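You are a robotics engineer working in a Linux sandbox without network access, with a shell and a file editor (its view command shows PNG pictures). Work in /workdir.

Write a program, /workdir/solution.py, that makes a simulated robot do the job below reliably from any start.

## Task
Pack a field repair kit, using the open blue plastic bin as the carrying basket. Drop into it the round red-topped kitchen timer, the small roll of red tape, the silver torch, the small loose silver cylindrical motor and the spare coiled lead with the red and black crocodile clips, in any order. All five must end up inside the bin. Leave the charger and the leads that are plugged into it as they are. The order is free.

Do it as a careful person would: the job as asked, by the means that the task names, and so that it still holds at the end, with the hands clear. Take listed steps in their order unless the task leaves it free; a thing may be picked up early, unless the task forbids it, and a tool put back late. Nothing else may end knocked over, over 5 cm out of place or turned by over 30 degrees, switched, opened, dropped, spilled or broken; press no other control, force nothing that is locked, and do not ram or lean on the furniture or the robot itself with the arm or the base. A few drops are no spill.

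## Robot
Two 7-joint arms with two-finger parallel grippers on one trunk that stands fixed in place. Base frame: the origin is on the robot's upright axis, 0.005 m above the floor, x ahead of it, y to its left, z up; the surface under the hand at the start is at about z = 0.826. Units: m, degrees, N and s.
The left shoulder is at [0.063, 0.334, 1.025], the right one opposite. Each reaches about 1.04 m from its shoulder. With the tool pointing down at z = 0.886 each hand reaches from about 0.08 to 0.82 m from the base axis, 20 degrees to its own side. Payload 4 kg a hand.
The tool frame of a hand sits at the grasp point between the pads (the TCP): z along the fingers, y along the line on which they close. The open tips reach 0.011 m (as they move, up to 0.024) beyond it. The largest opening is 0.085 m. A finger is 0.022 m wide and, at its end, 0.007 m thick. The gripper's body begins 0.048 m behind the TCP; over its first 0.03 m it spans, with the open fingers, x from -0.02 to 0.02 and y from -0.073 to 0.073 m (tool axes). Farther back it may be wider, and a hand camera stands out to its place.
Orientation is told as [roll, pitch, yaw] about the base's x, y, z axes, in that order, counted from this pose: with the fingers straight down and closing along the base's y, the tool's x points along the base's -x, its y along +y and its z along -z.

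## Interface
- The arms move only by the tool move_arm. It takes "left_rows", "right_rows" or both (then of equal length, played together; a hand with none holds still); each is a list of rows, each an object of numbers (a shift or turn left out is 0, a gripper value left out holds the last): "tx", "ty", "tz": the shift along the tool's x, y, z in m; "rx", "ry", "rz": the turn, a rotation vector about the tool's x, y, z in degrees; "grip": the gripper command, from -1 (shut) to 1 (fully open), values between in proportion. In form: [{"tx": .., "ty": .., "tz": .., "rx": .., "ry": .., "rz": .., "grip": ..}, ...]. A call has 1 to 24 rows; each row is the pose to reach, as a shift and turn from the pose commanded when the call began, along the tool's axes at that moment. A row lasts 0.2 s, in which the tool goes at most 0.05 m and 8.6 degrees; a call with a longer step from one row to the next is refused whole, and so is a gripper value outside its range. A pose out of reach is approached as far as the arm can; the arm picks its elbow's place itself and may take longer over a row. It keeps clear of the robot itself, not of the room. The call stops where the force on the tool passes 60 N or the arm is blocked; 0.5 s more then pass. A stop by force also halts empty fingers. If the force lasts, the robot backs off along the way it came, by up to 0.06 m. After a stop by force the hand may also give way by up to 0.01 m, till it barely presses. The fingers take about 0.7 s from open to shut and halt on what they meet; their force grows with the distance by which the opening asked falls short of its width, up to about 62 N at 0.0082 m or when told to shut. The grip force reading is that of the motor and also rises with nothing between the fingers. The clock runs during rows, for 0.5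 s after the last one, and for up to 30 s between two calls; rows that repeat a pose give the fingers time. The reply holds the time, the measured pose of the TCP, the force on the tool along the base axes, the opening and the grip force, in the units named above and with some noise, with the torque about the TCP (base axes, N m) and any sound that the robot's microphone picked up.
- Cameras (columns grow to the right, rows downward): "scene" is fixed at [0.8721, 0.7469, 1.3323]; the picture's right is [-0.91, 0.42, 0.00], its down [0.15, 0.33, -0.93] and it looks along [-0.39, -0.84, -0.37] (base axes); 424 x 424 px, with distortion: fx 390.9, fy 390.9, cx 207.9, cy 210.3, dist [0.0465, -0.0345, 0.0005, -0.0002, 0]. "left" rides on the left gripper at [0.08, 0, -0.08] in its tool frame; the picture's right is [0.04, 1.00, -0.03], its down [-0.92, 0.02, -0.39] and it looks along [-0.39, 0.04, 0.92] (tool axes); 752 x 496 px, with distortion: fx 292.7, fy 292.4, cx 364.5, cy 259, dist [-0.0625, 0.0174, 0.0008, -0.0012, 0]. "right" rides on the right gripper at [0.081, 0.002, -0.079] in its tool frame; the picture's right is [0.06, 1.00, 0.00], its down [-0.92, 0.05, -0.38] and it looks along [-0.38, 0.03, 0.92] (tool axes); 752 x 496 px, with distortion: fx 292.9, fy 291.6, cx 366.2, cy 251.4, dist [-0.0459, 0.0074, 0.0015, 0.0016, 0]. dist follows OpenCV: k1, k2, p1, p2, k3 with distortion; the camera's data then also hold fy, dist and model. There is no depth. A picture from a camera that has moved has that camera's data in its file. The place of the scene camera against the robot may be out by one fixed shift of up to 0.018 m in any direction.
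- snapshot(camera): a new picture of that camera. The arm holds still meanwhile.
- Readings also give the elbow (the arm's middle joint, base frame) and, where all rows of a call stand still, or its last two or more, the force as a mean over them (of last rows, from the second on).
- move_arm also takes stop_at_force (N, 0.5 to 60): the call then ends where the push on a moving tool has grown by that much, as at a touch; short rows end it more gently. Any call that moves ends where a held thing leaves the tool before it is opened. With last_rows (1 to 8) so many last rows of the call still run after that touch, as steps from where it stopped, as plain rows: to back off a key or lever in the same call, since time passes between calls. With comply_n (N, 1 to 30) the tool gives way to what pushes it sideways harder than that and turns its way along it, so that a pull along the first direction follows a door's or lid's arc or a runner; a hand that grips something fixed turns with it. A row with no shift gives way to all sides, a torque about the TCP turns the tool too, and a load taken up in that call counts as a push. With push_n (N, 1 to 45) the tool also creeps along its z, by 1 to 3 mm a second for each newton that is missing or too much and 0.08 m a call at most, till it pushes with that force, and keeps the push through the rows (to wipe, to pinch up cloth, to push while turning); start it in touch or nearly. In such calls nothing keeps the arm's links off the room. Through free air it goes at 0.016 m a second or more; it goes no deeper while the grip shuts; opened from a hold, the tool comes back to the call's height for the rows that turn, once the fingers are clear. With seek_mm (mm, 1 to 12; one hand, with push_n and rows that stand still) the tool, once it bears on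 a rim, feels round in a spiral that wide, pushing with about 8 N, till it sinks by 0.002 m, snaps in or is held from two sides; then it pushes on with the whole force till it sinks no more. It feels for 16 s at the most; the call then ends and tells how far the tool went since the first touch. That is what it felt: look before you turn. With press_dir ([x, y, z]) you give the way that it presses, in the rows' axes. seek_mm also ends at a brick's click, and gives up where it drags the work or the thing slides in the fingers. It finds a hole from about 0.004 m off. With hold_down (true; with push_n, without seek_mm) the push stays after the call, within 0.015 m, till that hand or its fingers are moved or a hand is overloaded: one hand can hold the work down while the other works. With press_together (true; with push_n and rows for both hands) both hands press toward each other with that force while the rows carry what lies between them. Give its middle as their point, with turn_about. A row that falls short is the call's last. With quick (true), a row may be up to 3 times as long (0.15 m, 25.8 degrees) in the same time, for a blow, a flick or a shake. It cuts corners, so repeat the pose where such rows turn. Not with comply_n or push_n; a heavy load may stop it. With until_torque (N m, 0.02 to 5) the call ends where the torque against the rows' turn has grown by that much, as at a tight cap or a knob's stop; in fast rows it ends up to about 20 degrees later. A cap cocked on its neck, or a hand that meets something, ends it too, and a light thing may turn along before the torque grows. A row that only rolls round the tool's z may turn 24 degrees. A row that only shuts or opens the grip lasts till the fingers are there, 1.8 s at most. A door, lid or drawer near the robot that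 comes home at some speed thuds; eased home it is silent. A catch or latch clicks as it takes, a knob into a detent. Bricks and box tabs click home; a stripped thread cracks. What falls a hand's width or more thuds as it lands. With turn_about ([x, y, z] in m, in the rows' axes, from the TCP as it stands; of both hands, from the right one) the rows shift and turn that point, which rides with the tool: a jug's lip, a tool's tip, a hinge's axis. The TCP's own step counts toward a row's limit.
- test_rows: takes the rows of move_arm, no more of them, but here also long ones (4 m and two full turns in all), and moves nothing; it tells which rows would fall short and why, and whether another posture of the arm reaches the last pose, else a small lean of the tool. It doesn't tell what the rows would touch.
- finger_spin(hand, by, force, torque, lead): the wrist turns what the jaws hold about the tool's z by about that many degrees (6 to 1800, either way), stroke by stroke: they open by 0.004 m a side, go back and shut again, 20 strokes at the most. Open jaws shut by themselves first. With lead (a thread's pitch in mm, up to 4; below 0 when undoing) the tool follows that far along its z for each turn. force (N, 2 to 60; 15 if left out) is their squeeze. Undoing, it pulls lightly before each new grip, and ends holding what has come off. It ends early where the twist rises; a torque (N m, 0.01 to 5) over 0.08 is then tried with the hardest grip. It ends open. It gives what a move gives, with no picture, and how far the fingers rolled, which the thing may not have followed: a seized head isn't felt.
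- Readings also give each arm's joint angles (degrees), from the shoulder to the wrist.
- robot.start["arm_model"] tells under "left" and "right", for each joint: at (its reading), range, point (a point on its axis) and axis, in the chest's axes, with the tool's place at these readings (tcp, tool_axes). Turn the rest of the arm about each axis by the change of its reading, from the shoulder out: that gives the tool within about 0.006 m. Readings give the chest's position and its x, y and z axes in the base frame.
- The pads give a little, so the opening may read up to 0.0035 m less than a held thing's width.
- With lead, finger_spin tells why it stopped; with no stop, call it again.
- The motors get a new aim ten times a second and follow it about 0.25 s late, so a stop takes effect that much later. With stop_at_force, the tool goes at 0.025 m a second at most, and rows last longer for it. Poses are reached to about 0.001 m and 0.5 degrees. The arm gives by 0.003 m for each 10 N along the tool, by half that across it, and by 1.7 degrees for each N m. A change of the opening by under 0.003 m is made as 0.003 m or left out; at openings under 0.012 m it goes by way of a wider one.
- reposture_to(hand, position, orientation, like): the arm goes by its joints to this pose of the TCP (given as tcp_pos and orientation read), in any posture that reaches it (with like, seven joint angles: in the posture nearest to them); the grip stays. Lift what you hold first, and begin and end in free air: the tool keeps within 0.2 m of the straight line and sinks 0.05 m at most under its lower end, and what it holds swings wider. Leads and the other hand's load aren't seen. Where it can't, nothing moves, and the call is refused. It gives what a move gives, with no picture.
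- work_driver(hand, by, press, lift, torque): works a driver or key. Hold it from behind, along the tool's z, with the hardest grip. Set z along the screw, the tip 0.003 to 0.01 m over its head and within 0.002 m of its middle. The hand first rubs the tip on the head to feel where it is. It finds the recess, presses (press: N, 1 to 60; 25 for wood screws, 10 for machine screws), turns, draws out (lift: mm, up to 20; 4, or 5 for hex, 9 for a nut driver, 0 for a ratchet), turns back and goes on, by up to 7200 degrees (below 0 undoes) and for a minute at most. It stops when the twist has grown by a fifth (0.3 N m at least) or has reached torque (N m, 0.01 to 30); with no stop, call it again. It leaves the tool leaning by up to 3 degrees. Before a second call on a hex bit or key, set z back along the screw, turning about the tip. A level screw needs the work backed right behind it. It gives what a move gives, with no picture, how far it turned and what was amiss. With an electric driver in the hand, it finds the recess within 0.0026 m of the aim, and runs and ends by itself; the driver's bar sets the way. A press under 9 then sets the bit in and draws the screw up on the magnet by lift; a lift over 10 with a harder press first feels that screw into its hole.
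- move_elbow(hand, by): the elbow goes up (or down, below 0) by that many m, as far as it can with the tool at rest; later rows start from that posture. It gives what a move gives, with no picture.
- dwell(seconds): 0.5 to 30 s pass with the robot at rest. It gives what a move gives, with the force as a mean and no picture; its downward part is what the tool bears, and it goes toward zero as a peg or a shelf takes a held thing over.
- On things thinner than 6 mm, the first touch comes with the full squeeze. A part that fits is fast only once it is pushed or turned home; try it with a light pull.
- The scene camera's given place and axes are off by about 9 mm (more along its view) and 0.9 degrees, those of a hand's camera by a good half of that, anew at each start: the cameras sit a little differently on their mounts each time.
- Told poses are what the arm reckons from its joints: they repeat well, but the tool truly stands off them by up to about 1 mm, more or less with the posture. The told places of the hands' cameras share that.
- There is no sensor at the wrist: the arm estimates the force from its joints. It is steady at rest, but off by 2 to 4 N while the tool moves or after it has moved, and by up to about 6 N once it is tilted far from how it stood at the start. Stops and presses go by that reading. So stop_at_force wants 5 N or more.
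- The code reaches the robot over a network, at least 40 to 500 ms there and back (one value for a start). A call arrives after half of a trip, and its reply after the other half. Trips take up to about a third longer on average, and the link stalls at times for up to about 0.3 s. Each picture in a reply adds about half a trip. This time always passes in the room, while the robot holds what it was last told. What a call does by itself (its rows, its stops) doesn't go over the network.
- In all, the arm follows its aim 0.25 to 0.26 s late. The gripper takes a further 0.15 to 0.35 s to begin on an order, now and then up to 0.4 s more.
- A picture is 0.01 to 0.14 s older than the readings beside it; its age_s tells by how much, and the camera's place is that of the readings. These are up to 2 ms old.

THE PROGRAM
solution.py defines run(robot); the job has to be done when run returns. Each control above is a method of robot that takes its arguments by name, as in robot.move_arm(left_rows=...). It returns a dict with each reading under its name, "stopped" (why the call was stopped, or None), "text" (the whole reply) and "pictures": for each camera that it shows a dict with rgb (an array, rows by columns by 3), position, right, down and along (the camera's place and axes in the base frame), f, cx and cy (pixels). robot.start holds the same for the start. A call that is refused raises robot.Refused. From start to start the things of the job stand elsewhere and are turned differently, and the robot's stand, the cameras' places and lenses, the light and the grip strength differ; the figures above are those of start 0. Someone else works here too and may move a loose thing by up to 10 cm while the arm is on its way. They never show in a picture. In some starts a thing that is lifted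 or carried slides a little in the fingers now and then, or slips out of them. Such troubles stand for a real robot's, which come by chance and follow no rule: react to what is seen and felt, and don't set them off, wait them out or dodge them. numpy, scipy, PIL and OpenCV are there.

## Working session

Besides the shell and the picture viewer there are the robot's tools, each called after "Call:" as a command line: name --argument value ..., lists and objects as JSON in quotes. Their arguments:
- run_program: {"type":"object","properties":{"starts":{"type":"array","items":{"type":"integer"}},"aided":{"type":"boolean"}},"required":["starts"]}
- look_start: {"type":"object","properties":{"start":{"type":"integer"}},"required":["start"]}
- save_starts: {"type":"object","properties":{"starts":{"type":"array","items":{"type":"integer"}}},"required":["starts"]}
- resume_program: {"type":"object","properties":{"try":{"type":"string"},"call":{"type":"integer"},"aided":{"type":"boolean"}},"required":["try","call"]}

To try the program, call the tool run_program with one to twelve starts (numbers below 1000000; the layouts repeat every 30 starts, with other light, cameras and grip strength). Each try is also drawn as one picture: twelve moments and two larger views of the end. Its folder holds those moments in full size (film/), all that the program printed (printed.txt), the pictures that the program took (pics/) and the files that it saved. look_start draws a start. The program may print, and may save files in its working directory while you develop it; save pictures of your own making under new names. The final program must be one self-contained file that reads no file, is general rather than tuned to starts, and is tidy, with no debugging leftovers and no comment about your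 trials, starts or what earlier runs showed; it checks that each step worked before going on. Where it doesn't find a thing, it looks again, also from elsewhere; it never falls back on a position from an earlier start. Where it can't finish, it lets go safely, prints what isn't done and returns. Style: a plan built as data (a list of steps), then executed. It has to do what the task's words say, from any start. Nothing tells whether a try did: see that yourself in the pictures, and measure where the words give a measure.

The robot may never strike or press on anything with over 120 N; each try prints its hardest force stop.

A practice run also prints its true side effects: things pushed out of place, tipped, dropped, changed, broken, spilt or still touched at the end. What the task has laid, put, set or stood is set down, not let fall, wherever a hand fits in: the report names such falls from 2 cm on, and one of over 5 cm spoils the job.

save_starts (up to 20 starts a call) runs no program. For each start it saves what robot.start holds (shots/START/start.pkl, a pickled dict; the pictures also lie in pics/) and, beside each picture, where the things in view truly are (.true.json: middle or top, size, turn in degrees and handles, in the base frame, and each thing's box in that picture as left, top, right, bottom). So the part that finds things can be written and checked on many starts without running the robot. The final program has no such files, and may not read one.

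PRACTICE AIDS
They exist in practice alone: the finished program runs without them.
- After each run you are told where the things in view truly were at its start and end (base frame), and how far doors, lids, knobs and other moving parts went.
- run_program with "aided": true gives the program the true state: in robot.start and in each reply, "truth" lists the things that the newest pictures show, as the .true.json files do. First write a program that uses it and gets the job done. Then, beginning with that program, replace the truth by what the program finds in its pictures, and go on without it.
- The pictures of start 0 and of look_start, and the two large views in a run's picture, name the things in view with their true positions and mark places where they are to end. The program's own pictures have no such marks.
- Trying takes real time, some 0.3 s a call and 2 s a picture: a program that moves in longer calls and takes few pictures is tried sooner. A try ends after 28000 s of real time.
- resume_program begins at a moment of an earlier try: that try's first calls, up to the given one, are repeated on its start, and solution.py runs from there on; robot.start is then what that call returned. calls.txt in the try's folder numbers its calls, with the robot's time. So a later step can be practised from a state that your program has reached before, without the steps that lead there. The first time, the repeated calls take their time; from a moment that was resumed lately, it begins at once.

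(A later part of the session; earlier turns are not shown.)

```bash
cd /workdir; cat src/f_job.py
```

```text
# ---------------------------------------------------------------- the job

# Where each hand looks from in a sweep: x, y to its own side, height against the start, heading, tilt.
SWEEP = [(0.33, 0.30, 0.0, 0, 20), (0.50, 0.26, 0.0, 0, 20), (0.62, 0.30, -0.02, 0, 20),
         (0.62, 0.22, -0.04, 28, 15), (0.62, 0.16, -0.06, 55, 8), (0.70, 0.12, -0.06, -10, 42),
         (0.66, 0.08, -0.05, -32, 25), (0.62, 0.08, -0.06, -60, 10), (0.56, 0.08, -0.06, -88, 5),
         (0.36, 0.04, 0.0, -20, 20)]
FAR_DOUBT = 0.14            # by which a fit from a sweep may fall short and still earn a closer look
ON_BENCH, IN_HAND, LET_GO, PACKED = "on the bench", "in the hand", "let go", "packed"


@dataclass
class Item:
    """How far one thing of the kit has got, and what its failed tries have taught."""
    kind: str
    state: str = ON_BENCH
    guesses: list = field(default_factory=list)     # where it may lie, most likely first
    decoys: list = field(default_factory=list)      # other things that look somewhat like it
    doubt: float = 0.0                              # by which its fit may fall short
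    doubted: Thing = None                           # where the hand last missed it on its way down
    upset: bool = False                             # it may lie on another face
    failed_grasps: list = field(default_factory=list)
    margin: float = 0.004                           # kept from the bin's walls
    arm: Arm = None
    thing: Thing = None                             # as it lay when it was gripped
    grasp: Grasp = None
    left_at: np.ndarray = None                      # where it last left the hand


def bench_height(views, arms, high):
    """Calibrates each hand's camera on its own views of a sweep; gives the height of the mat."""
    heights = []
    for arm in arms:
        own = [view for view in views if view.mount is arm.mount]
        arm.mount[:] = 0
        z, misfit = calibrate(own, arm.mount, rough_bench_height(own[:3], high - np.arange(0.2, 0.5, 0.004)))
        if misfit > 0.0008:
            raise Setback(f"the {arm.hand} camera's pictures do not agree")
        heights.append(z)
        for view in own:
            view.mask_hand()
    if np.ptp(heights) > 0.006:
        raise Setback("the cameras do not agree on the bench's height")
    return float(np.mean(heights))


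class Job:
    """The steps of the plan, and what they have found out so far."""

    def __init__(self, robot):
        self.robot = robot
        self.arms = [Arm(robot, hand) for hand in ("left", "right")]
        self.high = float(np.mean([arm.pose.point[2] for arm in self.arms]))
        self.items = {kind: Item(kind) for kind in SHAPES}
        self.sweep_shifts = itertools.cycle([(0, 0), (-0.03, 0.05), (-0.05, -0.03)])
        self.scene = None
        self.bin_reference = None       # the fixed camera's view as the bin was last measured

    # ---- moving and looking

    def home(self, arm):
        return Pose(np.array([0.36, arm.side * 0.56, self.high]), arm.side * 20, 15)

    def nearest_arm(self, point):
        return min(self.arms, key=lambda arm: apart(arm.shoulder, point))

    def park(self, arm):
        home = self.home(arm)
        if np.linalg.norm(arm.pose.point - home.point) > 0.02:
            arm.go(plan_route(arm, home, self.scene.obstacles()) if self.scene else [home])
        if arm.wound_up:
            arm.reposture(home)

    def travel(self, arm, goal):
        for other in self.arms:
            if other is not arm or arm.wound_up:
                self.park(other)
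        arm.go(plan_route(arm, goal, self.scene.obstacles()))

    def look_at(self, arm, target, distance, aside=0):
        self.travel(arm, plan_view(arm, target, distance, aside, self.scene.obstacles()))
        return arm.look()

    def look_from_afar(self):
        return View(self.robot.snapshot(camera="scene")["pictures"]["scene"], np.zeros(6))

    def sweep(self):
        """Views of the whole bench from both hands."""
        forward, outward = next(self.sweep_shifts)
        views = []
        for arm in self.arms:
            self.park(arm)
        for arm in self.arms:
            for x, y, rise, heading, tilt in SWEEP:
                point = np.array([x + forward, arm.side * (y + outward), self.high + rise])
                arm.go([Pose(point, arm.side * heading, tilt)])
                views.append(arm.look())
            self.park(arm)
        return views

    # ---- the bin

    def measure_bin(self, arm):
        """Finds the bin and its contents from above. A load hides the middle of the picture."""
        scene, self.bin_reference = self.scene, None
        for distance in (0.36, 0.38, 0.44):
            target, reference = scene.bin.centre, self.look_from_afar()
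            views = [self.look_at(arm, target, distance, aside) for aside in ([0] if arm.load is None else [25, -25])]
            box = find_bin(views, scene)
            scene.bin = box or replace(scene.bin, centre=(rough_bin(views, scene) or scene.bin).centre)
            if box and apart(box.centre, target) < 0.03:
                scene.contents, self.bin_reference = find_contents(views, box), reference
                return
        raise Setback("the bin was not found")

    def bin_in_place(self):
        return self.bin_reference and not bin_shifted(self.scene.bin, self.bin_reference, self.look_from_afar())

    # ---- finding a thing

    def candidates(self, item, views, grid, doubt):
        found = [thing for thing in sightings(item.kind, views, self.scene, grid) if thing.certainty > -doubt]
        if item.upset:
            found += strays(item.kind, views, self.scene, grid)
        return [thing for thing in found if all(apart(thing.centre, decoy.centre) > 0.01 for decoy in item.decoys)]

    def arm_for(self, item, thing):
        """The arm that grips the thing best, or None if neither reaches it."""
        obstacles = self.scene.obstacles(without=item.kind)
        costs = {arm: grasp.cost + 3 * apart(thing.centre, arm.shoulder) for arm in self.arms
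                 if (grasp := plan_grasp(arm, thing, obstacles, item.failed_grasps))}
        return min(costs, key=costs.get, default=None)

    def examine(self, item, guess):
        """Looks for the item round a guess. Gives a view from above it, or None if it isn't there."""
        arm = self.arm_for(item, guess)
        for _ in range(4):
            if arm is None:
                return None
            view = self.look_at(arm, guess.centre, 0.2 + 0.6 * guess.size[0])
            found = self.candidates(item, [view], Grid(guess.centre, (0.2, 0.2), 0.002), item.doubt)
            if not found:
                return None
            self.scene.things[item.kind] = found[0]
            item.arm = self.arm_for(item, found[0])
            if item.arm is arm and apart(found[0].centre, guess.centre) < 0.025:
                return view
            arm, guess = item.arm, found[0]
        return None

    def search(self, item, guesses):
        return next((view for guess in guesses if (view := self.examine(item, guess))), None)

    def locate(self, item):
        """Looks where the item was last seen, then where it may be, then all over the bench."""
        view = self.search(item, [thing for thing in [self.scene.things.get(item.kind)] if thing] + item.guesses[1:])
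        if view is None:
            item.guesses = self.candidates(item, self.sweep(), BENCH, item.doubt + FAR_DOUBT)
            view = self.search(item, item.guesses)
        return view

    # ---- handling a thing

    def pick(self, item):
        if not self.bin_in_place():
            self.measure_bin(self.nearest_arm(self.scene.bin.centre))
        view = self.locate(item)
        if view is None:
            item.doubt = min(item.doubt + 0.04, 0.12)
            raise Setback("it was not found within reach")
        scene, arm, thing = self.scene, item.arm, self.scene.things[item.kind]
        clutter = find_clutter([view], scene, Grid(thing.centre, (0.2, 0.2), 0.001))
        grasp = plan_grasp(arm, thing, scene.obstacles(item.kind, clutter), item.failed_grasps)
        self.approach(item, thing, grasp)
        arm.set_opening(0)
        if not 0.6 * grasp.width < arm.opening < grasp.width + 0.008:
            item.failed_grasps.append(grasp)
            item.upset = True
            raise Setback("the grip missed")
        arm.load = (thing.body - arm.pose.point) @ arm.pose.axes
        if item.thing is None:
            item.decoys = [guess for guess in item.guesses[1:] if apart(guess.centre, thing.centre) > 0.03]
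        item.state, item.thing, item.grasp, item.guesses = IN_HAND, scene.things.pop(item.kind), grasp, []
        arm.go([arm.pose.moved(0.025 * UP)], step=0.01)

    def approach(self, item, thing, grasp):
        """Brings the open fingers down round the thing, feeling for a touch and checking that it is still there."""
        arm = item.arm
        arm.set_opening(grasp.opening)
        self.travel(arm, grasp.pose.moved((thing.size[2] - thing.shape.tip_height + 0.012) * UP))
        self.check_place(item, thing)
        touched = arm.follow([grasp.pose], step=0.005, stop_at_force=8)
        self.check_place(item, thing)
        if touched and arm.pose.point[2] - grasp.pose.point[2] > 0.3 * thing.size[2] * (1 + len(item.failed_grasps)):
            item.failed_grasps.append(grasp)
            raise Setback("the fingers met something on the way down")

    def check_place(self, item, thing):
        """The view from above has the last word: a place that it has borne out is not doubted twice."""
        borne_out = item.doubted and apart(item.doubted.centre, thing.centre) < 0.004
        if not borne_out and not still_there(thing, item.arm.look(), self.scene):
            item.doubted = thing
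            raise Setback("it is no longer seen at its place")

    def deliver(self, item):
        scene, arm = self.scene, item.arm
        if not self.bin_in_place():
            self.measure_bin(arm)
        pose = plan_release(arm, item.thing.shape, UP @ item.grasp.pose.axes, scene, item.margin)
        self.travel(arm, over_rim(arm, pose, scene.bin))
        if not self.bin_in_place():
            raise Setback("the bin is no longer where it was seen")
        touched = arm.follow([pose], step=0.008, stop_at_force=7)
        height = arm.pose.carry(arm.load)[:, 2].min() - scene.z
        if not self.bin_in_place() or (touched and height > FRONT_SHARE * scene.bin.height - 0.02 + 3 * item.margin):
            item.margin += 0.003
            self.bin_reference = None
            raise Setback("the way into the bin was not as seen")
        self.let_go(item)

    def let_go(self, item):
        arm = item.arm
        item.state, item.left_at, arm.load = LET_GO, arm.pose.carry(arm.load).mean(axis=0), None
        self.free_hand(arm)

    def free_hand(self, arm):
        """Loosens the fingers, lifts them clear of everything and opens them."""
        if arm.squeezing:
            arm.set_opening(arm.opening + RELEASE_PLAY)
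        arm.go(plan_route(arm, arm.pose, self.scene.obstacles())[:1], step=0.015)
        arm.set_opening(FULL_OPENING)

    def confirm(self, item):
        """Sees whether a thing that has left the hand lies in the bin; it may be hidden by what else is there."""
        scene, before = self.scene, ndimage.binary_dilation(self.scene.contents, disc(1))
        outside = (np.abs(scene.bin.to_local(item.left_at)[:2]) - scene.bin.walls[0][[2, 0]]).max()
        if outside < 0.08:
            self.measure_bin(item.arm)
            added = (scene.contents & ~before).sum() * BIN_GRID.cell ** 2
            if added > (1e-4 if outside < -0.015 else 0.25 * np.prod(item.thing.size[:2])):
                item.state = PACKED
                return
        scene.things[item.kind], item.upset = replace(item.thing, centre=at_height(item.left_at, scene.z)), True
        if outside < 0 and self.locate(item) is None:
            item.state = PACKED
            del scene.things[item.kind]
            return
        item.state = ON_BENCH
        raise Setback("it left the hand and is not in the bin")

    def put_back(self, item):
        arm, pose = item.arm, item.grasp.pose
        self.travel(arm, pose.moved(0.03 * UP))
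        arm.follow([pose], step=0.005, stop_at_force=7)
        self.scene.things[item.kind] = item.thing
        self.let_go(item)
        item.state = ON_BENCH

    def settle(self, kind):
        """Frees the hands after a setback. Only a thing of the given kind stays in the hand."""
        for item in self.items.values():
            if item.state == IN_HAND:
                item.arm.set_opening(0)
                if item.arm.empty:
                    self.let_go(item)
                elif item.kind != kind:
                    self.put_back(item)
        for arm in self.arms:
            if self.scene and arm.load is None and arm.opening < FULL_OPENING - 0.002:
                self.free_hand(arm)

    # ---- steps of the plan

    def survey(self):
        """Calibrates the hands' cameras and maps the bench."""
        for arm in self.arms:
            if self.scene:
                self.park(arm)
            arm.reposture(self.home(arm))
        self.bin_reference, views = self.look_from_afar(), self.sweep()
        scene = Scene(bench_height(views, self.arms, self.high))
        scene.bin = rough_bin(views, scene)
        if scene.bin is None:
            raise Setback("the bin was not found")
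        self.scene = scene
        views += [self.look_at(self.nearest_arm(scene.bin.centre), scene.bin.centre, far) for far in (0.46, 0.36)]
        box = find_bin(views, Scene(scene.z))
        if box is None or not self.bin_in_place():
            raise Setback("the bin could not be measured")
        scene.bin = box
        scene.mat_corners = find_mat(views, scene)
        for item in self.items.values():
            item.guesses = self.candidates(item, views, BENCH, FAR_DOUBT)
        scene.things = {item.kind: item.guesses[0] for item in self.items.values() if item.guesses}
        scene.clutter = find_clutter(views, scene, BENCH)

    def pack(self, kind):
        """Takes one thing from wherever it has got to into the bin."""
        item, actions = self.items[kind], {ON_BENCH: self.pick, IN_HAND: self.deliver, LET_GO: self.confirm}
        while item.state != PACKED:
            actions[item.state](item)

    def review(self):
        """Looks the bench over for anything that has come out of the bin again."""
        views = self.sweep()
        for item in self.items.values():
            if item.state == PACKED:
                item.doubt = 0.0
                if self.search(item, self.candidates(item, views, BENCH, FAR_DOUBT)):
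                    item.state = ON_BENCH

    def withdraw(self):
        for arm in self.arms:
            self.park(arm)


@dataclass
class Step:
    action: str             # a method of Job
    tries: int
    kind: str = None
    vital: bool = False     # without it, the later steps can't be taken


PLAN = [Step("survey", 3, vital=True),
        *(Step("pack", 7, kind) for kind in SHAPES),
        Step("review", 2),
        *(Step("pack", 3, kind) for kind in SHAPES),
        Step("withdraw", 3)]


def attempt(job, step):
    """Tries a step until it has worked; tells whether it has."""
    arguments = [step.kind] if step.kind else []
    for _ in range(step.tries):
        try:
            job.settle(step.kind)
            getattr(job, step.action)(*arguments)
            return True
        except (Setback, job.robot.Refused) as trouble:
            print(step.action, *arguments, "-", trouble)
    return False


def run(robot):
    job = Job(robot)
    for step in PLAN:
        if not attempt(job, step) and step.vital:
            break
    missing = [item.kind for item in job.items.values() if item.state != PACKED]
    print(f"Not done, not in the bin: {', '.join(missing)}." if missing else "All five things are in the bin.")
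```

```bash
cd /workdir; cat src/x_log.py src/y_stress.py ed.py ev.py lg.sh sv.py off.py mk.sh; ls runs; ls runs/016* | head -40
```

```text
import pickle as _pk, time as _time, sys as _sys
_LOG=[];_T={};_EV=[]
_NAMES=dict(timer='kitchen timer',tape='insulating tape',torch='torch',motor='spare flywheel motor',lead='crocodile clip lead',bin='parts bin')
def _where():
    f=_sys._getframe(2);o=[];k=''
    while f:
        if type(f.f_locals.get('self')).__name__=='Job' and f.f_code.co_name[0]!='<':
            o.append(f.f_code.co_name);k=k or f.f_locals.get('kind') or getattr(f.f_locals.get('item'),'kind','')
        f=f.f_back
    return k+':'+'<'.join(o[:3])
class _Rob:
    def __init__(s,r): s.r=r;s.start=r.start;s.Refused=r.Refused;s.n=0;s.f=open('log.txt','w');s.pos={}
    def __getattr__(s,name):
        def call(**k):
            s.n+=1
            rep=getattr(s.r,name)(**k);s.last=rep
            h='left' if 'left_rows' in k else 'right' if 'right_rows' in k else k.get('hand') or k.get('camera')
            line='%3d %s %s %s'%(s.n,name[:4],h,_where())
            if name!='snapshot':
                line+=' J%s t%.0f p%s o%.4f g%.0f F%s %s'%(','.join('%d'%j for j in rep[h+'_joint angles']),rep['t'],np.round(rep[h+'_tcp_pos'],3).tolist(),rep[h+'_opening'],rep[h+'_gripper_force'],np.round(rep[h+'_force'],1).tolist(),'STOP '+str(rep['stopped']) if rep['stopped'] else '')
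            for t in rep.get('truth') or []:
                _T[t['name']]=t
                if t['name'] in _NAMES.values():
                    old=s.pos.get(t['name'])
                    if old is not None and np.linalg.norm(np.array(old)-t['centre'])>.004: line+='\n        ~ %s %s yaw%s tilt%s'%(t['name'],t['centre'],t['yaw'],t['tilt'])
                    if old is None or np.linalg.norm(np.array(old)-t['centre'])>.004: s.pos[t['name']]=t['centre']
            s.f.write(line+'\n');s.f.flush()
            return rep
        return call
_look=Arm.look
def _look2(self):
    v=_look(self)
    _LOG.append(dict(hand=self.hand,tag=_where(),n=self.robot.n,pos=v.told_place,point=self.pose.point,axes=self.pose.axes,opening=self.opening,load=self.load,mount=self.mount,truth=self.robot.last.get('truth'),t=self.reading['t']))
    _pk.dump(_LOG,open('views.pkl','wb'))
    return v
Arm.look=_look2
_R=[]
def _note(*a): _R[0].f.write('    # '+' '.join(map(str,a))+'\n');_R[0].f.flush()
def _th(t): return '(%s a%.0f s%.2f f%.2f)'%(np.round(t.centre[:2],3).tolist(),wrap(t.angle),t.scale,t.fit)
def _po(p): return '(%s h%.0f t%.0f l%.0f)'%(np.round(p.point,3).tolist(),wrap(p.heading),p.tilt,p.lean)
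def _bx(b): return b and '(%s a%.1f %.3f %.3f %.3f)'%(np.round(b.centre,3).tolist(),wrap(b.angle),b.length,b.width,b.height)
def _spy(name,show,skip=()):
    f=globals()[name]
    def g(*a,**k):
        r=f(*a,**k)
        if _sys._getframe(1).f_code.co_name not in skip: _note(name,show(r,*a))
        return r
    globals()[name]=g
_spy('sightings',lambda r,k,*a:k+' '+' '.join(map(_th,r[:3])))
_spy('fine_fit',lambda r,*a:_th(r),('sightings','<listcomp>'))
_spy('plan_grasp',lambda r,a,*x:a.hand+(' %s w%.3f o%.3f c%.1f'%(_po(r.pose),r.width,r.opening,r.cost) if r else ' none'))
_spy('plan_release',lambda r,*a:_po(r))
_spy('find_bin',lambda r,*a:_bx(r))
_spy('strays',lambda r,k,*a:k+' '+' '.join(map(_th,r[:3])))
_spy('bin_shifted',lambda r,*a:r)
def _st(r,t,v,s):
    c=Closeup(t,[v],s);return '%s %.2f %.2f seen %.2f bench %.2f'%(r,t.fit,c.fit(t,.05),c.mean('seen',t,t.shape.marks[0][2]),c.mean('bench',t,t.shape.marks[0][2]))
_spy('still_there',_st)
_spy('find_contents',lambda r,*a:r.sum())
_spy('calibrate',lambda r,v,m,z:'%.4f %.5f %s'%(*r,np.round(m*1000,1)))
_run=run
def run(robot):
    _R.append(_Rob(robot));_run(_R[0])


_rng=np.random.default_rng(0);_done={}
_follow=Arm.follow
def _follow2(self,waypoints,step=0.03,**o):
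    w=_where();k=w.split(':')[0]
    if self.load is not None and 'travel<deliver' in w and k not in _done:
        _done[k]=1
        rng=np.random.default_rng(int(abs(self.pose.point[1])*1e5)+len(_done))
        poses=[p for a,b in zip([self.pose]+waypoints,waypoints) for p in self.line(a,b,step)]
        n=int(rng.integers(2,max(3,len(poses)-3)))
        _follow(self,poses[:n],step)
        _note('INJECT slip',k,n,len(poses))
        here=self.pose;rows=[]
        for pose in poses[n:n+4]:
            turn=Rotation.from_matrix(here.axes.T@pose.axes).as_rotvec(degrees=True)
            rows.append(dict(zip(("tx","ty","tz","rx","ry","rz"),np.r_[(pose.point-here.point)@here.axes,turn].tolist()),grip=min(1,2*(self.opening+.025)/.085-1)))
        self.reading=self.robot.move_arm(**{self.hand+'_rows':rows})
        _follow(self,[self.pose.moved(.03*UP)])
        self.set_opening(0)
        raise Setback('injected slip')
    return _follow(self,waypoints,step,**o)
Arm.follow=_follow2
def sub(f,a,b):
    f={'a':'src/a_geometry.py','b':'src/b_vision.py','c':'src/c_scene.py','d':'src/d_arm.py','e':'src/e_plan.py','f':'src/f_job.py','x':'src/x_log.py'}.get(f,f)
    s=open(f).read();assert s.count(a)==1,(f,a,s.count(a));open(f,'w').write(s.replace(a,b))
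import sys,glob,pickle,re,numpy as np
N=dict(torch='torch',timer='kitchen timer',tape='insulating tape',lead='crocodile clip lead',motor='spare flywheel motor')
for d in sorted(sum((glob.glob('runs/'+a+'*') for a in sys.argv[1].split(',')),[]),key=lambda d:int(d.split('start')[1])):
    L=pickle.load(open(d+'/views.pkl','rb'));T={};z0=None
    for l in L:
        T.update({t['name']:t for t in l['truth'] or []})
        if z0 is None and N['timer'] in T: z0=T[N['timer']]['foot_top_z'][0]
    o=d[5:];log=open(d+'/log.txt').read()
    if T:
        b=T['parts bin'];a=np.radians(b['yaw']);R=np.array([[np.cos(a),-np.sin(a)],[np.sin(a),np.cos(a)]])
        for k,n in N.items():
            t=T[n];p=(np.array(t['centre'])-b['centre'])[:2]@R
            ok=(np.abs(p)<np.array(b['size'][:2])/2).all() and t['foot_top_z'][1]<b['foot_top_z'][1]
            o+=' %s%s z%d t%d'%(k[:2],'' if ok else ' OUT',1000*(t['centre'][2]-b['foot_top_z'][0]),t['tilt'])
        o+=' | dz '+','.join('%.1f'%(1000*(float(z)-z0)) for z in re.findall(r'calibrate (\S+)',log))
    J=np.array([list(map(int,j.split(','))) for j in re.findall(r' J(\S+)',log)])
    print(o,'| J',np.abs(J).max(0),'stops',log.count('STOP'),'shift',log.count('bin_shifted True'),'sweeps',log.count('snap left')and len(re.findall(r'snap left \S*:sweep',log))//10)
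    for m in re.findall(r'snap \S+ (\w+):.*\n((?: +~.*\n)*) +# still_there (False.*)',log): print('    ',m[0],m[2])
# lg.sh run from to
awk -v a=$2 -v b=$3 '/^ *[0-9]+ /{n=$1} n>=a&&n<=b' runs/$1/log.txt | grep -v "snap scene\|bin_shifted False" | sed -E 's/ J[-0-9,]+//; s/(STOP stopped in row [0-9]+).*hand\):( .{22}).*/\1\2/; s/<[a-z_]+ / /; s/, /,/g' | cut -c1-150
# sv.py run regex cols scale [mask]: show views whose "n tag" matches
exec(open('off.py').read())
import re
o=[]
for d in sys.argv[1].split(','):
  V,T=getrun(glob.glob('runs/'+d)[0])
  for v in V:
    s='%d %s'%(v.log['n'],v.tag)
    if re.search(sys.argv[2],s):
        im=v.rgb.copy()
        if len(sys.argv)>5: im[cv2.morphologyEx(v.clear.astype(np.uint8),cv2.MORPH_GRADIENT,disc(1))>0]=(255,255,0)
        cv2.putText(im,d[-7:]+' '+s,(4,22),0,.8,(255,255,0),2);o.append(im)
mont(o,int(sys.argv[3]),scale=float(sys.argv[4]))
import glob,json,pickle,time,sys,os
exec(''.join(open(f).read() for f in sorted(glob.glob('src/[a-w]_*.py'))))
from dv import load
from mont import mont
np.set_printoptions(precision=4,suppress=True,linewidth=200)
NAMES=dict(timer='kitchen timer',tape='insulating tape',torch='torch',motor='spare flywheel motor',lead='crocodile clip lead',bin='parts bin')
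def getrun(d):
    L=pickle.load(open(d+'/views.pkl','rb'))
    files=sorted((f for f in glob.glob(d+'/pics/*.png') if '/000_' not in f and 'scene' not in f),key=lambda f:int(os.path.basename(f).split('_')[0]))
    V=[];T={}
    for f,l in zip(files,L):
        b=[p for n,p in hand_parts(l['opening']) if n!='camera']+([l['load']] if l['load'] is not None else [])
        v=View(load(f),l['mount'],[p@l['axes'].T+l['point'] for p in b]);assert np.allclose(v.told_place,l['pos'],atol=2e-4),(f,v.told_place,l['pos'])
        v.tag=l['tag'];v.hand=l['hand'];v.file=f;v.log=l
        v.seen={t['name']:t for t in l['truth'] or []}
        T={**T,**v.seen};v.T=T
        V.append(v)
    return V,T
RUNS=sorted(glob.glob('runs/00[56]_*'),key=lambda d:int(d.split('start')[1]))
REF=dict(lead=.08,torch=.178,motor=.036,tape=.061,timer=.064)
OFF=dict(lead=138.5,torch=0,motor=0)
def err(k,th,t):
    c=np.array(t['centre'])
    if k=='motor': c=c+direction(t['yaw'])*.0045*t['size'][0]/REF[k]
    return '%4.1f/%3d/%+3d%%/%.2f'%(apart(th.centre,c)*1000,wrap(th.angle-t['yaw']-OFF[k]) if k in OFF else 0,100*(th.scale*REF[k]/t['size'][0]-1),th.fit)
def berr(b,t):
    if b is None: return 'None'
    return 'd%.1f a%.1f L%+.1f W%+.1f H%+.1f'%(apart(b.centre,t['centre'])*1000,wrap(b.angle-t['yaw']-90,180),(b.length-t['size'][1])*1000,(b.width-t['size'][0])*1000,(b.rim_z-t['foot_top_z'][1])*1000)
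cd /workdir; cat src/[a-w]_*.py src/x_log.py > solution.py
002_start0
003_start0
004_start0
005_start3
005_start4
006_start1
006_start10
006_start11
006_start14
006_start18
006_start19
006_start5
006_start6
006_start7
006_start9
007_start0
007_start1
008_start2
008_start3
008_start4
008_start5
008_start6
008_start7
009_start4
010_start7
012_start3
012_start7
012_start8
012_start9
013_start7
014_start10
014_start11
014_start12
014_start13
014_start14
014_start7
015_start15
015_start16
015_start17
015_start18
015_start19
015_start34
015_start40
015_start43
016_start2
016_start35
016_start36
016_start4
runs/016_start2:
calls.txt
film
film.png
log.txt
pics
printed.txt
solution.py
views.pkl

runs/016_start35:
calls.txt
film
film.png
log.txt
pics
printed.txt
solution.py
views.pkl

runs/016_start36:
calls.txt
film
film.png
log.txt
pics
printed.txt
solution.py
views.pkl

runs/016_start4:
calls.txt
film
film.png
log.txt
pics
printed.txt
solution.py
views.pkl
```

View /workdir/start0/pics/000_scene.png

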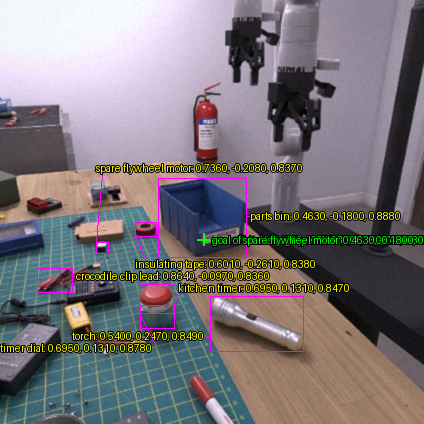

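```bash
cd /workdir; cat runs/016_start4/printed.txt; grep -n "STOP\|INJECT" runs/016_start4/log.txt | cut -c1-220; cat runs/016_start35/printed.txt;  cat runs/016_start2/printed.txt; cat runs/016_start36/printed.txt
```

```text
pack torch - injected slip
pack torch - it left the hand and is not in the bin
pack torch - the fingers no longer hold it
pack timer - injected slip
pack timer - it left the hand and is not in the bin
pack tape - injected slip
pack tape - it left the hand and is not in the bin
pack lead - injected slip
pack lead - it left the hand and is not in the bin
pack motor - injected slip
pack motor - it left the hand and is not in the bin
pack motor - stopped in row 21 (right hand): the force on the tool passed its limit at 88 N (the readings are from after the stop); the commanded pose is now the measured one
All five things are in the bin.
86:    # INJECT slip torch 5 14
142: 91 move left torch:deliver<pack J53,52,-16,52,12,86,-1 t226 p[0.351, -0.17, 0.911] o0.0000 g35 F[0.3, 0.1, 0.9] STOP stopped in row 7 (left hand): the held thing left the tool; the commanded pose is now the measured
180:    # INJECT slip timer 7 14
271:    # INJECT slip tape 7 17
357:    # INJECT slip lead 6 20
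441:    # INJECT slip motor 9 17
481:270 move right motor:travel<approach<pick J-3,34,-9,95,0,66,110 t623 p[0.452, -0.287, 0.878] o0.0400 g0 F[1.1, -2.2, -1.0] STOP stopped in row 21 (right hand): the force on the tool passed its limit at 88 N (the read
pack torch - it is no longer seen at its place
pack torch - injected slip
pack torch - it left the hand and is not in the bin
pack timer - injected slip
pack timer - it left the hand and is not in the bin
pack tape - injected slip
pack lead - injected slip
pack lead - it left the hand and is not in the bin
pack motor - injected slip
pack motor - it left the hand and is not in the bin
pack motor - it is no longer seen at its place
All five things are in the bin.
pack torch - injected slip
pack torch - it left the hand and is not in the bin
pack timer - injected slip
pack tape - injected slip
pack tape - it left the hand and is not in the bin
pack lead - injected slip
pack lead - it left the hand and is not in the bin
pack motor - injected slip
pack motor - it left the hand and is not in the bin
pack motor - it is no longer seen at its place
All five things are in the bin.
pack torch - injected slip
pack torch - it left the hand and is not in the bin
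pack timer - injected slip
pack timer - it left the hand and is not in the bin
pack timer - the bin is no longer where it was seen
pack tape - injected slip
pack tape - it left the hand and is not in the bin
pack lead - injected slip
pack lead - it left the hand and is not in the bin
pack lead - the grip missed
pack motor - row 1 steps farther than a row can; nothing moved
pack motor - the arm fell short
pack motor - the arm fell short
pack motor - the arm fell short
pack lead - it was not found within reach
pack lead - the grip missed
pack lead - it was not found within reach
Not done, not in the bin: lead.
```

View /workdir/runs/016_start4/film.png

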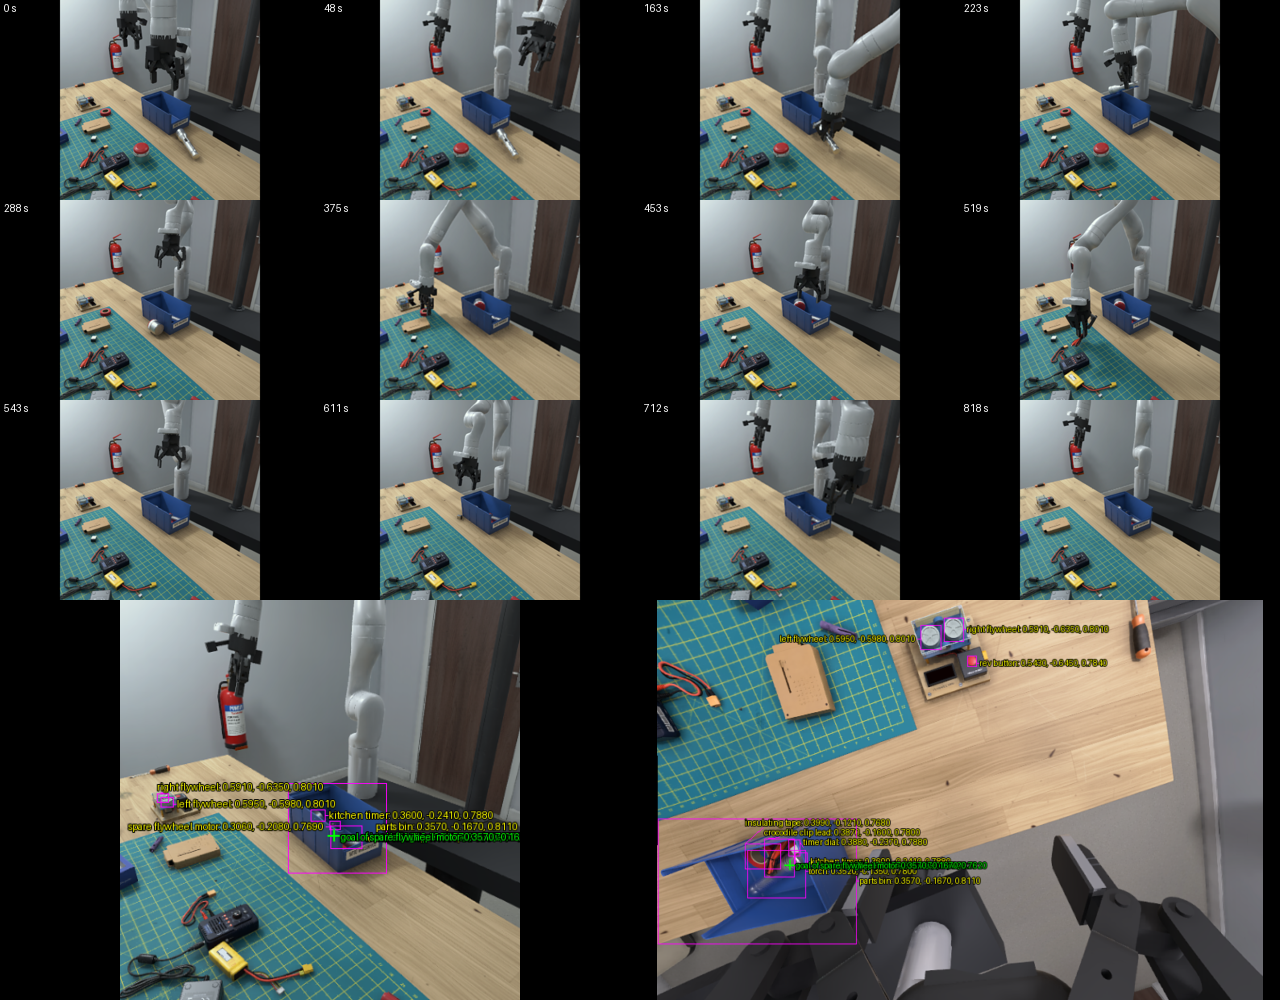

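```bash
cd /workdir; sh lg.sh 016_start4 262 290; echo; grep -n "strays" runs/016_start36/log.txt | cut -c1-200; cat t6.py | head -40; nproc
```

```text
262 move right motor:travel<look_at t604 p[0.349,-0.253,0.922] o0.0853 g0 F[-0.7,-1.5,-1.6] 
263 snap right motor:look_at<examine<search
    # sightings motor ([0.439,-0.285] a117 s0.82 f0.81) ([0.244,-0.38] a-92 s1.22 f0.40) ([0.254,-0.328] a82 s1.07 f0.38)
    # strays motor ([0.441,-0.286] a117 s1.00 f0.86)
    # plan_grasp left ([0.441,-0.281,0.789] h-63 t10 l-12) w0.018 o0.040 c153.0
    # plan_grasp right ([0.444,-0.287,0.79] h117 t15 l12) w0.018 o0.040 c150.7
264 move right motor:travel<look_at t608 p[0.381,-0.291,0.922] o0.0853 g0 F[0.4,-0.7,0.0] 
265 snap right motor:look_at<examine<search
    # sightings motor ([0.44,-0.285] a117 s0.80 f0.82) ([0.253,-0.373] a90 s1.07 f0.49) ([0.256,-0.312] a86 s1.22 f0.49)
    # strays motor ([0.44,-0.285] a117 s1.00 f0.85)
    # plan_grasp left ([0.441,-0.281,0.789] h-63 t10 l-12) w0.018 o0.040 c153.0
    # plan_grasp right ([0.444,-0.287,0.79] h117 t15 l12) w0.018 o0.040 c150.6
    # plan_grasp left ([0.441,-0.281,0.789] h-63 t10 l-12) w0.018 o0.040 c153.0
    # plan_grasp right ([0.444,-0.287,0.79] h117 t15 l12) w0.018 o0.040 c150.6
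267 move right motor:travel<look_at t613 p[0.381,-0.292,0.922] o0.0853 g0 F[0.9,0.3,-0.6] 
268 snap right motor:look_at<examine<search
    # sightings motor ([0.44,-0.285] a117 s0.80 f0.82) ([0.253,-0.363] a-92 s1.16 f0.50) ([0.253,-0.35] a-93 s1.22 f0.49)
    # strays motor ([0.44,-0.285] a117 s1.00 f0.85)
    # plan_grasp left ([0.441,-0.281,0.789] h-63 t10 l-12) w0.018 o0.040 c153.0
    # plan_grasp right ([0.444,-0.286,0.789] h117 t10 l12) w0.018 o0.040 c150.4
    # plan_grasp right ([0.444,-0.286,0.789] h117 t10 l12) w0.018 o0.040 c150.4
269 move right motor:approach<pick t618 p[0.381,-0.292,0.921] o0.0392 g0 F[0.9,0.3,-0.6] 
270 move right motor:travel<approach t623 p[0.452,-0.287,0.878] o0.0400 g0 F[1.1,-2.2,-1.0] STOP stopped in row 21 the force on the tool 
        ~ crocodile clip lead [0.387,-0.16,0.78] yaw-179.0 tilt26
        ~ parts bin [0.358,-0.167,0.811] yaw170.0 tilt0
        ~ torch [0.352,-0.135,0.78] yaw-81.0 tilt0
        ~ kitchen timer [0.36,-0.241,0.788] yaw99.0 tilt90
        ~ insulating tape [0.399,-0.121,0.768] yaw-67.0 tilt0
271 move right motor:free_hand t625 p[0.452,-0.286,0.912] o0.0433 g0 F[0.7,-0.5,0.2] 
272 move right motor:free_hand t627 p[0.451,-0.286,0.912] o0.0853 g0 F[0.7,-0.5,0.2] 
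    # plan_grasp left ([0.441,-0.281,0.789] h-63 t10 l-12) w0.018 o0.040 c153.0
    # plan_grasp right ([0.444,-0.286,0.789] h117 t10 l12) w0.018 o0.040 c150.4
274 move right motor:travel<look_at t633 p[0.382,-0.292,0.921] o0.0853 g0 F[-0.1,-1.9,0.2] 
275 snap right motor:look_at<examine<search
    # sightings motor ([0.44,-0.285] a116 s0.80 f0.80) ([0.254,-0.349] a-92 s1.18 f0.49) ([0.26,-0.303] a82 s1.00 f0.38)
    # strays motor ([0.44,-0.285] a117 s1.00 f0.85)
    # plan_grasp left ([0.441,-0.281,0.789] h-64 t10 l-12) w0.018 o0.040 c153.0
    # plan_grasp right ([0.444,-0.287,0.79] h116 t15 l12) w0.018 o0.040 c150.7
    # plan_grasp right ([0.444,-0.287,0.79] h116 t15 l12) w0.018 o0.040 c150.6
276 move right motor:approach<pick t638 p[0.382,-0.292,0.921] o0.0400 g0 F[-0.1,-1.8,0.3] 
277 move right motor:travel<approach t644 p[0.444,-0.286,0.813] o0.0400 g0 F[3.3,-2.0,0.2] 
278 snap right motor:check_place<approach<pick
    # still_there True 0.80 0.69 seen 1.00 bench 0.08
279 move right motor:approach<pick t646 p[0.444,-0.287,0.79] o0.0400 g0 F[2.6,-1.6,1.6] 
280 snap right motor:check_place<approach<pick
    # still_there True 0.80 0.67 seen 1.00 bench 0.07
281 move right motor:pick t649 p[0.444,-0.287,0.79] o0.0160 g43 F[3.3,-2.6,2.1] 
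282 move right motor:pick t651 p[0.444,-0.287,0.815] o0.0160 g43 F[2.9,-0.2,2.8] 
        ~ spare flywheel motor [0.439,-0.288,0.79] yaw114.0 tilt91
    # plan_release ([0.324,-0.212,0.823] h5 t-10 l0)
284 move right motor:travel<deliver t660 p[0.323,-0.211,0.927] o0.0153 g43 F[1.6,-0.7,-0.1] 
        ~ spare flywheel motor [0.313,-0.213,0.904] yaw4.0 tilt83
285 move right motor:travel<deliver t661 p[0.324,-0.212,0.927] o0.0153 g43 F[1.3,-0.6,0.4] 
287 move right motor:deliver t668 p[0.324,-0.212,0.823] o0.0153 g43 F[1.7,-0.2,0.9] 
        ~ spare flywheel motor [0.314,-0.213,0.8] yaw4.0 tilt84
289 move right motor:free_hand<let_go t670 p[0.324,-0.212,0.823] o0.0267 g0 F[1.7,-0.1,1.1] 
        ~ spare flywheel motor [0.306,-0.208,0.769] yaw5.0 tilt90
290 move right motor:free_hand<let_go t673 p[0.324,-0.212,0.916] o0.0267 g0 F[1.4,-1.7,2.2] 

105:    # strays torch ([0.468, 0.088] a177 s1.00 f0.88)
111:    # strays torch ([0.468, 0.097] a167 s1.00 f0.89)
121:    # strays torch ([0.467, 0.097] a168 s1.00 f0.89)
202:    # strays timer ([0.509, 0.073] a-180 s1.00 f0.87)
208:    # strays timer ([0.507, 0.069] a-180 s1.00 f0.87)
312:    # strays tape ([0.544, -0.191] a0 s1.00 f0.88)
318:    # strays tape ([0.545, -0.194] a0 s1.00 f0.88)
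400:    # strays lead ([0.676, 0.067] a103 s1.00 f0.88) ([0.636, -0.054] a153 s1.00 f0.87)
406:    # strays lead ([0.635, -0.05] a153 s1.00 f0.87) ([0.741, 0.033] a90 s1.00 f0.83) ([0.806, 0.203] a135 s1.00 f0.83)
412:    # strays lead ([0.636, -0.054] a153 s1.00 f0.88) ([0.738, 0.04] a130 s1.00 f0.81)
420:    # strays lead ([0.637, -0.052] a158 s1.00 f0.87)
446:    # strays lead ([0.645, -0.038] a144 s1.00 f0.90)
454:    # strays lead ([0.645, -0.036] a143 s1.00 f0.89) ([0.741, 0.034] a96 s1.00 f0.81)
606:    # strays torch ([0.251, -0.074] a85 s1.00 f0.84) ([0.147, 0.489] a35 s1.00 f0.82)
612:    # strays torch 
619:    # strays torch ([0.062, 0.486] a0 s1.00 f0.85)
625:    # strays torch 
627:    # strays timer 
629:    # strays tape 
631:    # strays lead ([1.027, 0.011] a79 s1.00 f0.83) ([1.065, 0.269] a90 s1.00 f0.83) ([0.744, 0.032] a104 s1.00 f0.83)
642:    # strays lead ([0.754, -0.062] a131 s1.00 f0.88) ([0.748, 0.026] a72 s1.00 f0.83) ([0.677, 0.077] a90 s1.00 f0.83)
648:    # strays lead ([0.754, -0.062] a146 s1.00 f0.88) ([0.888, 0.052] a158 s1.00 f0.88) ([0.745, 0.033] a104 s1.00 f0.84)
659:    # strays lead ([0.888, 0.053] a162 s1.00 f0.87) ([0.749, 0.026] a90 s1.00 f0.83) ([0.888, 0.109] a170 s1.00 f0.81)
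665:    # strays lead ([0.977, -0.14] a0 s1.00 f0.84) ([1.024, 0.0] a70 s1.00 f0.81) ([0.742, 0.043] a90 s1.00 f0.81)
674:    # strays lead 
720:    # strays lead ([0.886, -0.486] a43 s1.00 f0.86) ([1.048, -0.525] a3 s1.00 f0.84) ([0.744, 0.033] a104 s1.00 f0.84)
726:    # strays lead 
736:    # strays lead ([0.756, -0.064] a126 s1.00 f0.88) ([0.677, 0.076] a90 s1.00 f0.83)
742:    # strays lead ([0.752, -0.06] a156 s1.00 f0.89) ([0.888, 0.053] a158 s1.00 f0.88) ([0.748, 0.024] a82 s1.00 f0.84)
751:    # strays lead ([0.75, 0.026] a81 s1.00 f0.81)
757:    # strays lead ([0.738, -0.169] a0 s1.00 f0.83) ([0.749, 0.028] a79 s1.00 f0.81) ([0.677, 0.074] a90 s1.00 f0.81)
772:    # strays lead ([1.071, 0.241] a90 s1.00 f0.80)
780:    # strays lead ([0.742, 0.035] a90 s1.00 f0.83)
786:    # strays lead ([0.756, -0.064] a128 s1.00 f0.87) ([0.748, 0.025] a81 s1.00 f0.84) ([0.677, 0.076] a90 s1.00 f0.83)
792:    # strays lead ([0.888, 0.052] a157 s1.00 f0.86) ([0.745, 0.033] a104 s1.00 f0.84) ([0.892, 0.108] a167 s1.00 f0.83)
798:    # strays lead ([0.743, 0.043] a90 s1.00 f0.82) ([0.976, -0.141] a-180 s1.00 f0.81)
808:    # strays lead ([0.677, 0.076] a90 s1.00 f0.86) ([0.749, 0.028] a81 s1.00 f0.83) ([0.765, -0.083] a113 s1.00 f0.83)
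814:    # strays lead ([0.743, 0.033] a99 s1.00 f0.83) ([0.75, -0.057] a141 s1.00 f0.82)
820:    # strays lead ([0.677, 0.076] a90 s1.00 f0.86) ([0.749, 0.027] a81 s1.00 f0.84) ([0.759, -0.07] a123 s1.00 f0.82)
826:    # strays lead ([0.742, 0.032] a90 s1.00 f0.83)
836:    # strays lead ([0.756, -0.063] a128 s1.00 f0.87) ([0.748, 0.024] a82 s1.00 f0.83) ([0.677, 0.076] a90 s1.00 f0.83)
842:    # strays lead ([0.753, -0.06] a146 s1.00 f0.88) ([0.888, 0.053] a162 s1.00 f0.88) ([0.748, 0.023] a82 s1.00 f0.84)
864:    # strays lead ([0.888, 0.053] a162 s1.00 f0.88) ([0.746, 0.033] a104 s1.00 f0.84) ([0.893, 0.108] a167 s1.00 f0.83)
870:    # strays lead ([0.974, -0.14] a-180 s1.00 f0.81) ([0.742, 0.043] a90 s1.00 f0.81) ([1.023, -0.001] a70 s1.00 f0.80)
879:    # strays lead 
890:    # strays lead ([0.757, -0.065] a127 s1.00 f0.87) ([0.748, 0.025] a68 s1.00 f0.83) ([0.677, 0.076] a90 s1.00 f0.83)
896:    # strays lead ([0.75, -0.058] a160 s1.00 f0.89) ([0.887, 0.053] a162 s1.00 f0.88) ([0.746, 0.035] a107 s1.00 f0.84)
905:    # strays lead ([0.749, 0.025] a81 s1.00 f0.82) ([0.677, 0.074] a90 s1.00 f0.81)
911:    # strays lead ([0.737, -0.169] a177 s1.00 f0.83)
926:    # strays lead ([1.02, -0.007] a68 s1.00 f0.80) ([1.071, 0.241] a90 s1.00 f0.80)
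934:    # strays lead ([0.743, 0.034] a101 s1.00 f0.83)
940:    # strays lead ([0.749, 0.027] a79 s1.00 f0.83) ([0.676, 0.075] a90 s1.00 f0.82) ([0.759, -0.071] a121 s1.00 f0.81)
949:    # strays lead ([0.738, -0.168] a-180 s1.00 f0.82)
955:    # strays lead ([0.75, 0.02] a84 s1.00 f0.85)
1002:    # strays lead ([1.055, 0.574] a117 s1.00 f0.85) ([0.745, 0.032] a103 s1.00 f0.83) ([1.035, -0.526] a3 s1.00 f0.83)
1011:    # strays lead ([0.677, 0.077] a90 s1.00 f0.86) ([0.749, 0.029] a81 s1.00 f0.83) ([0.759, -0.069] a123 s1.00 f0.82)
1017:    # strays lead ([0.742, 0.032] a90 s1.00 f0.83)
1023:    # strays lead ([0.755, -0.062] a131 s1.00 f0.88) ([0.748, 0.025] a83 s1.00 f0.84) ([0.677, 0.077] a90 s1.00 f0.83)
1029:    # strays lead ([0.888, 0.053] a166 s1.00 f0.88) ([0.746, 0.034] a107 s1.00 f0.84) ([0.893, 0.108] a167 s1.00 f0.83)
1041:    # strays lead 
1047:    # strays lead ([0.798, -0.33] a53 s1.00 f0.81)
1053:    # strays lead 
exec(open('off.py').read())
from multiprocessing import Pool
cv2.setNumThreads(1)
def one(d):
    V,T=getrun(d);S=V[:20];T=S[-1].T;z=T['kitchen timer']['foot_top_z'][0]
    sc=Scene(z);sc.bin=find_bin(S,sc) or rough_bin(S,sc);sc.mat_corners=find_mat(S,sc);R={};t0=time.time()
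    for k in SHAPES:
        f=sightings(k,S,sc,Grid(*BENCH,.002));t=T[NAMES[k]]
        sp=lambda f,t:([g for g in f if apart(g.centre,t['centre'])<.02 and g.shape is SHAPES[k][0]],[g for g in f if apart(g.centre,t['centre'])>.04])
        a,b=sp(f,t);r=dict(s=a[0].fit if a else 0,sf=(b[0].fit,np.round(b[0].centre[:2],2)) if b else (0,0),c=[],cf=[0],e=[],m=[0])
        for v in V[20:]:
            if v.tag in NAMES.values() or 'look_at<locate' in v.tag:
                t=v.T[NAMES[k]];mine=v.tag==NAMES[k] or v.tag.startswith(k)
                if mine and r['c']:continue
                if not mine and (k not in('motor','lead','torch') or 'timer' not in v.tag and 'torch' not in v.tag):continue
                f=sightings(k,[v],sc,Grid(v.place,(.25,.25),.002));a,b=sp(f,t)
                if mine:r['c'].append(a[0].fit if a else 0);r['e'].append(err(k,a[0],t) if a else '');r['m']+=[g.fit for g in f if g.shape is not SHAPES[k][0]]
                if b:r['cf'].append(b[0].fit)
        R[k]=r
    return R
D=RUNS+sorted(glob.glob('runs/00[78]_start[02]'))
with Pool(2) as p:RR=p.map(one,D)
f=lambda x:' '.join('%2d'%(100*v) for v in x)
for k in SHAPES:
    print(k,'survey',f(R[k]['s'] for R in RR),'\n   false   ',f(R[k]['sf'][0] for R in RR),max((R[k]['sf'] for R in RR),key=lambda x:x[0])[1],'\n   close   ',f(R[k]['c'][0] if R[k]['c'] else -.01 for R in RR),'\n   false   ',f(max(R[k]['cf']) for R in RR),'\n   ',' '.join(e[:-5] for R in RR for e in R[k]['e']))
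print(f(max(R['lead']['m']) for R in RR))
2
```

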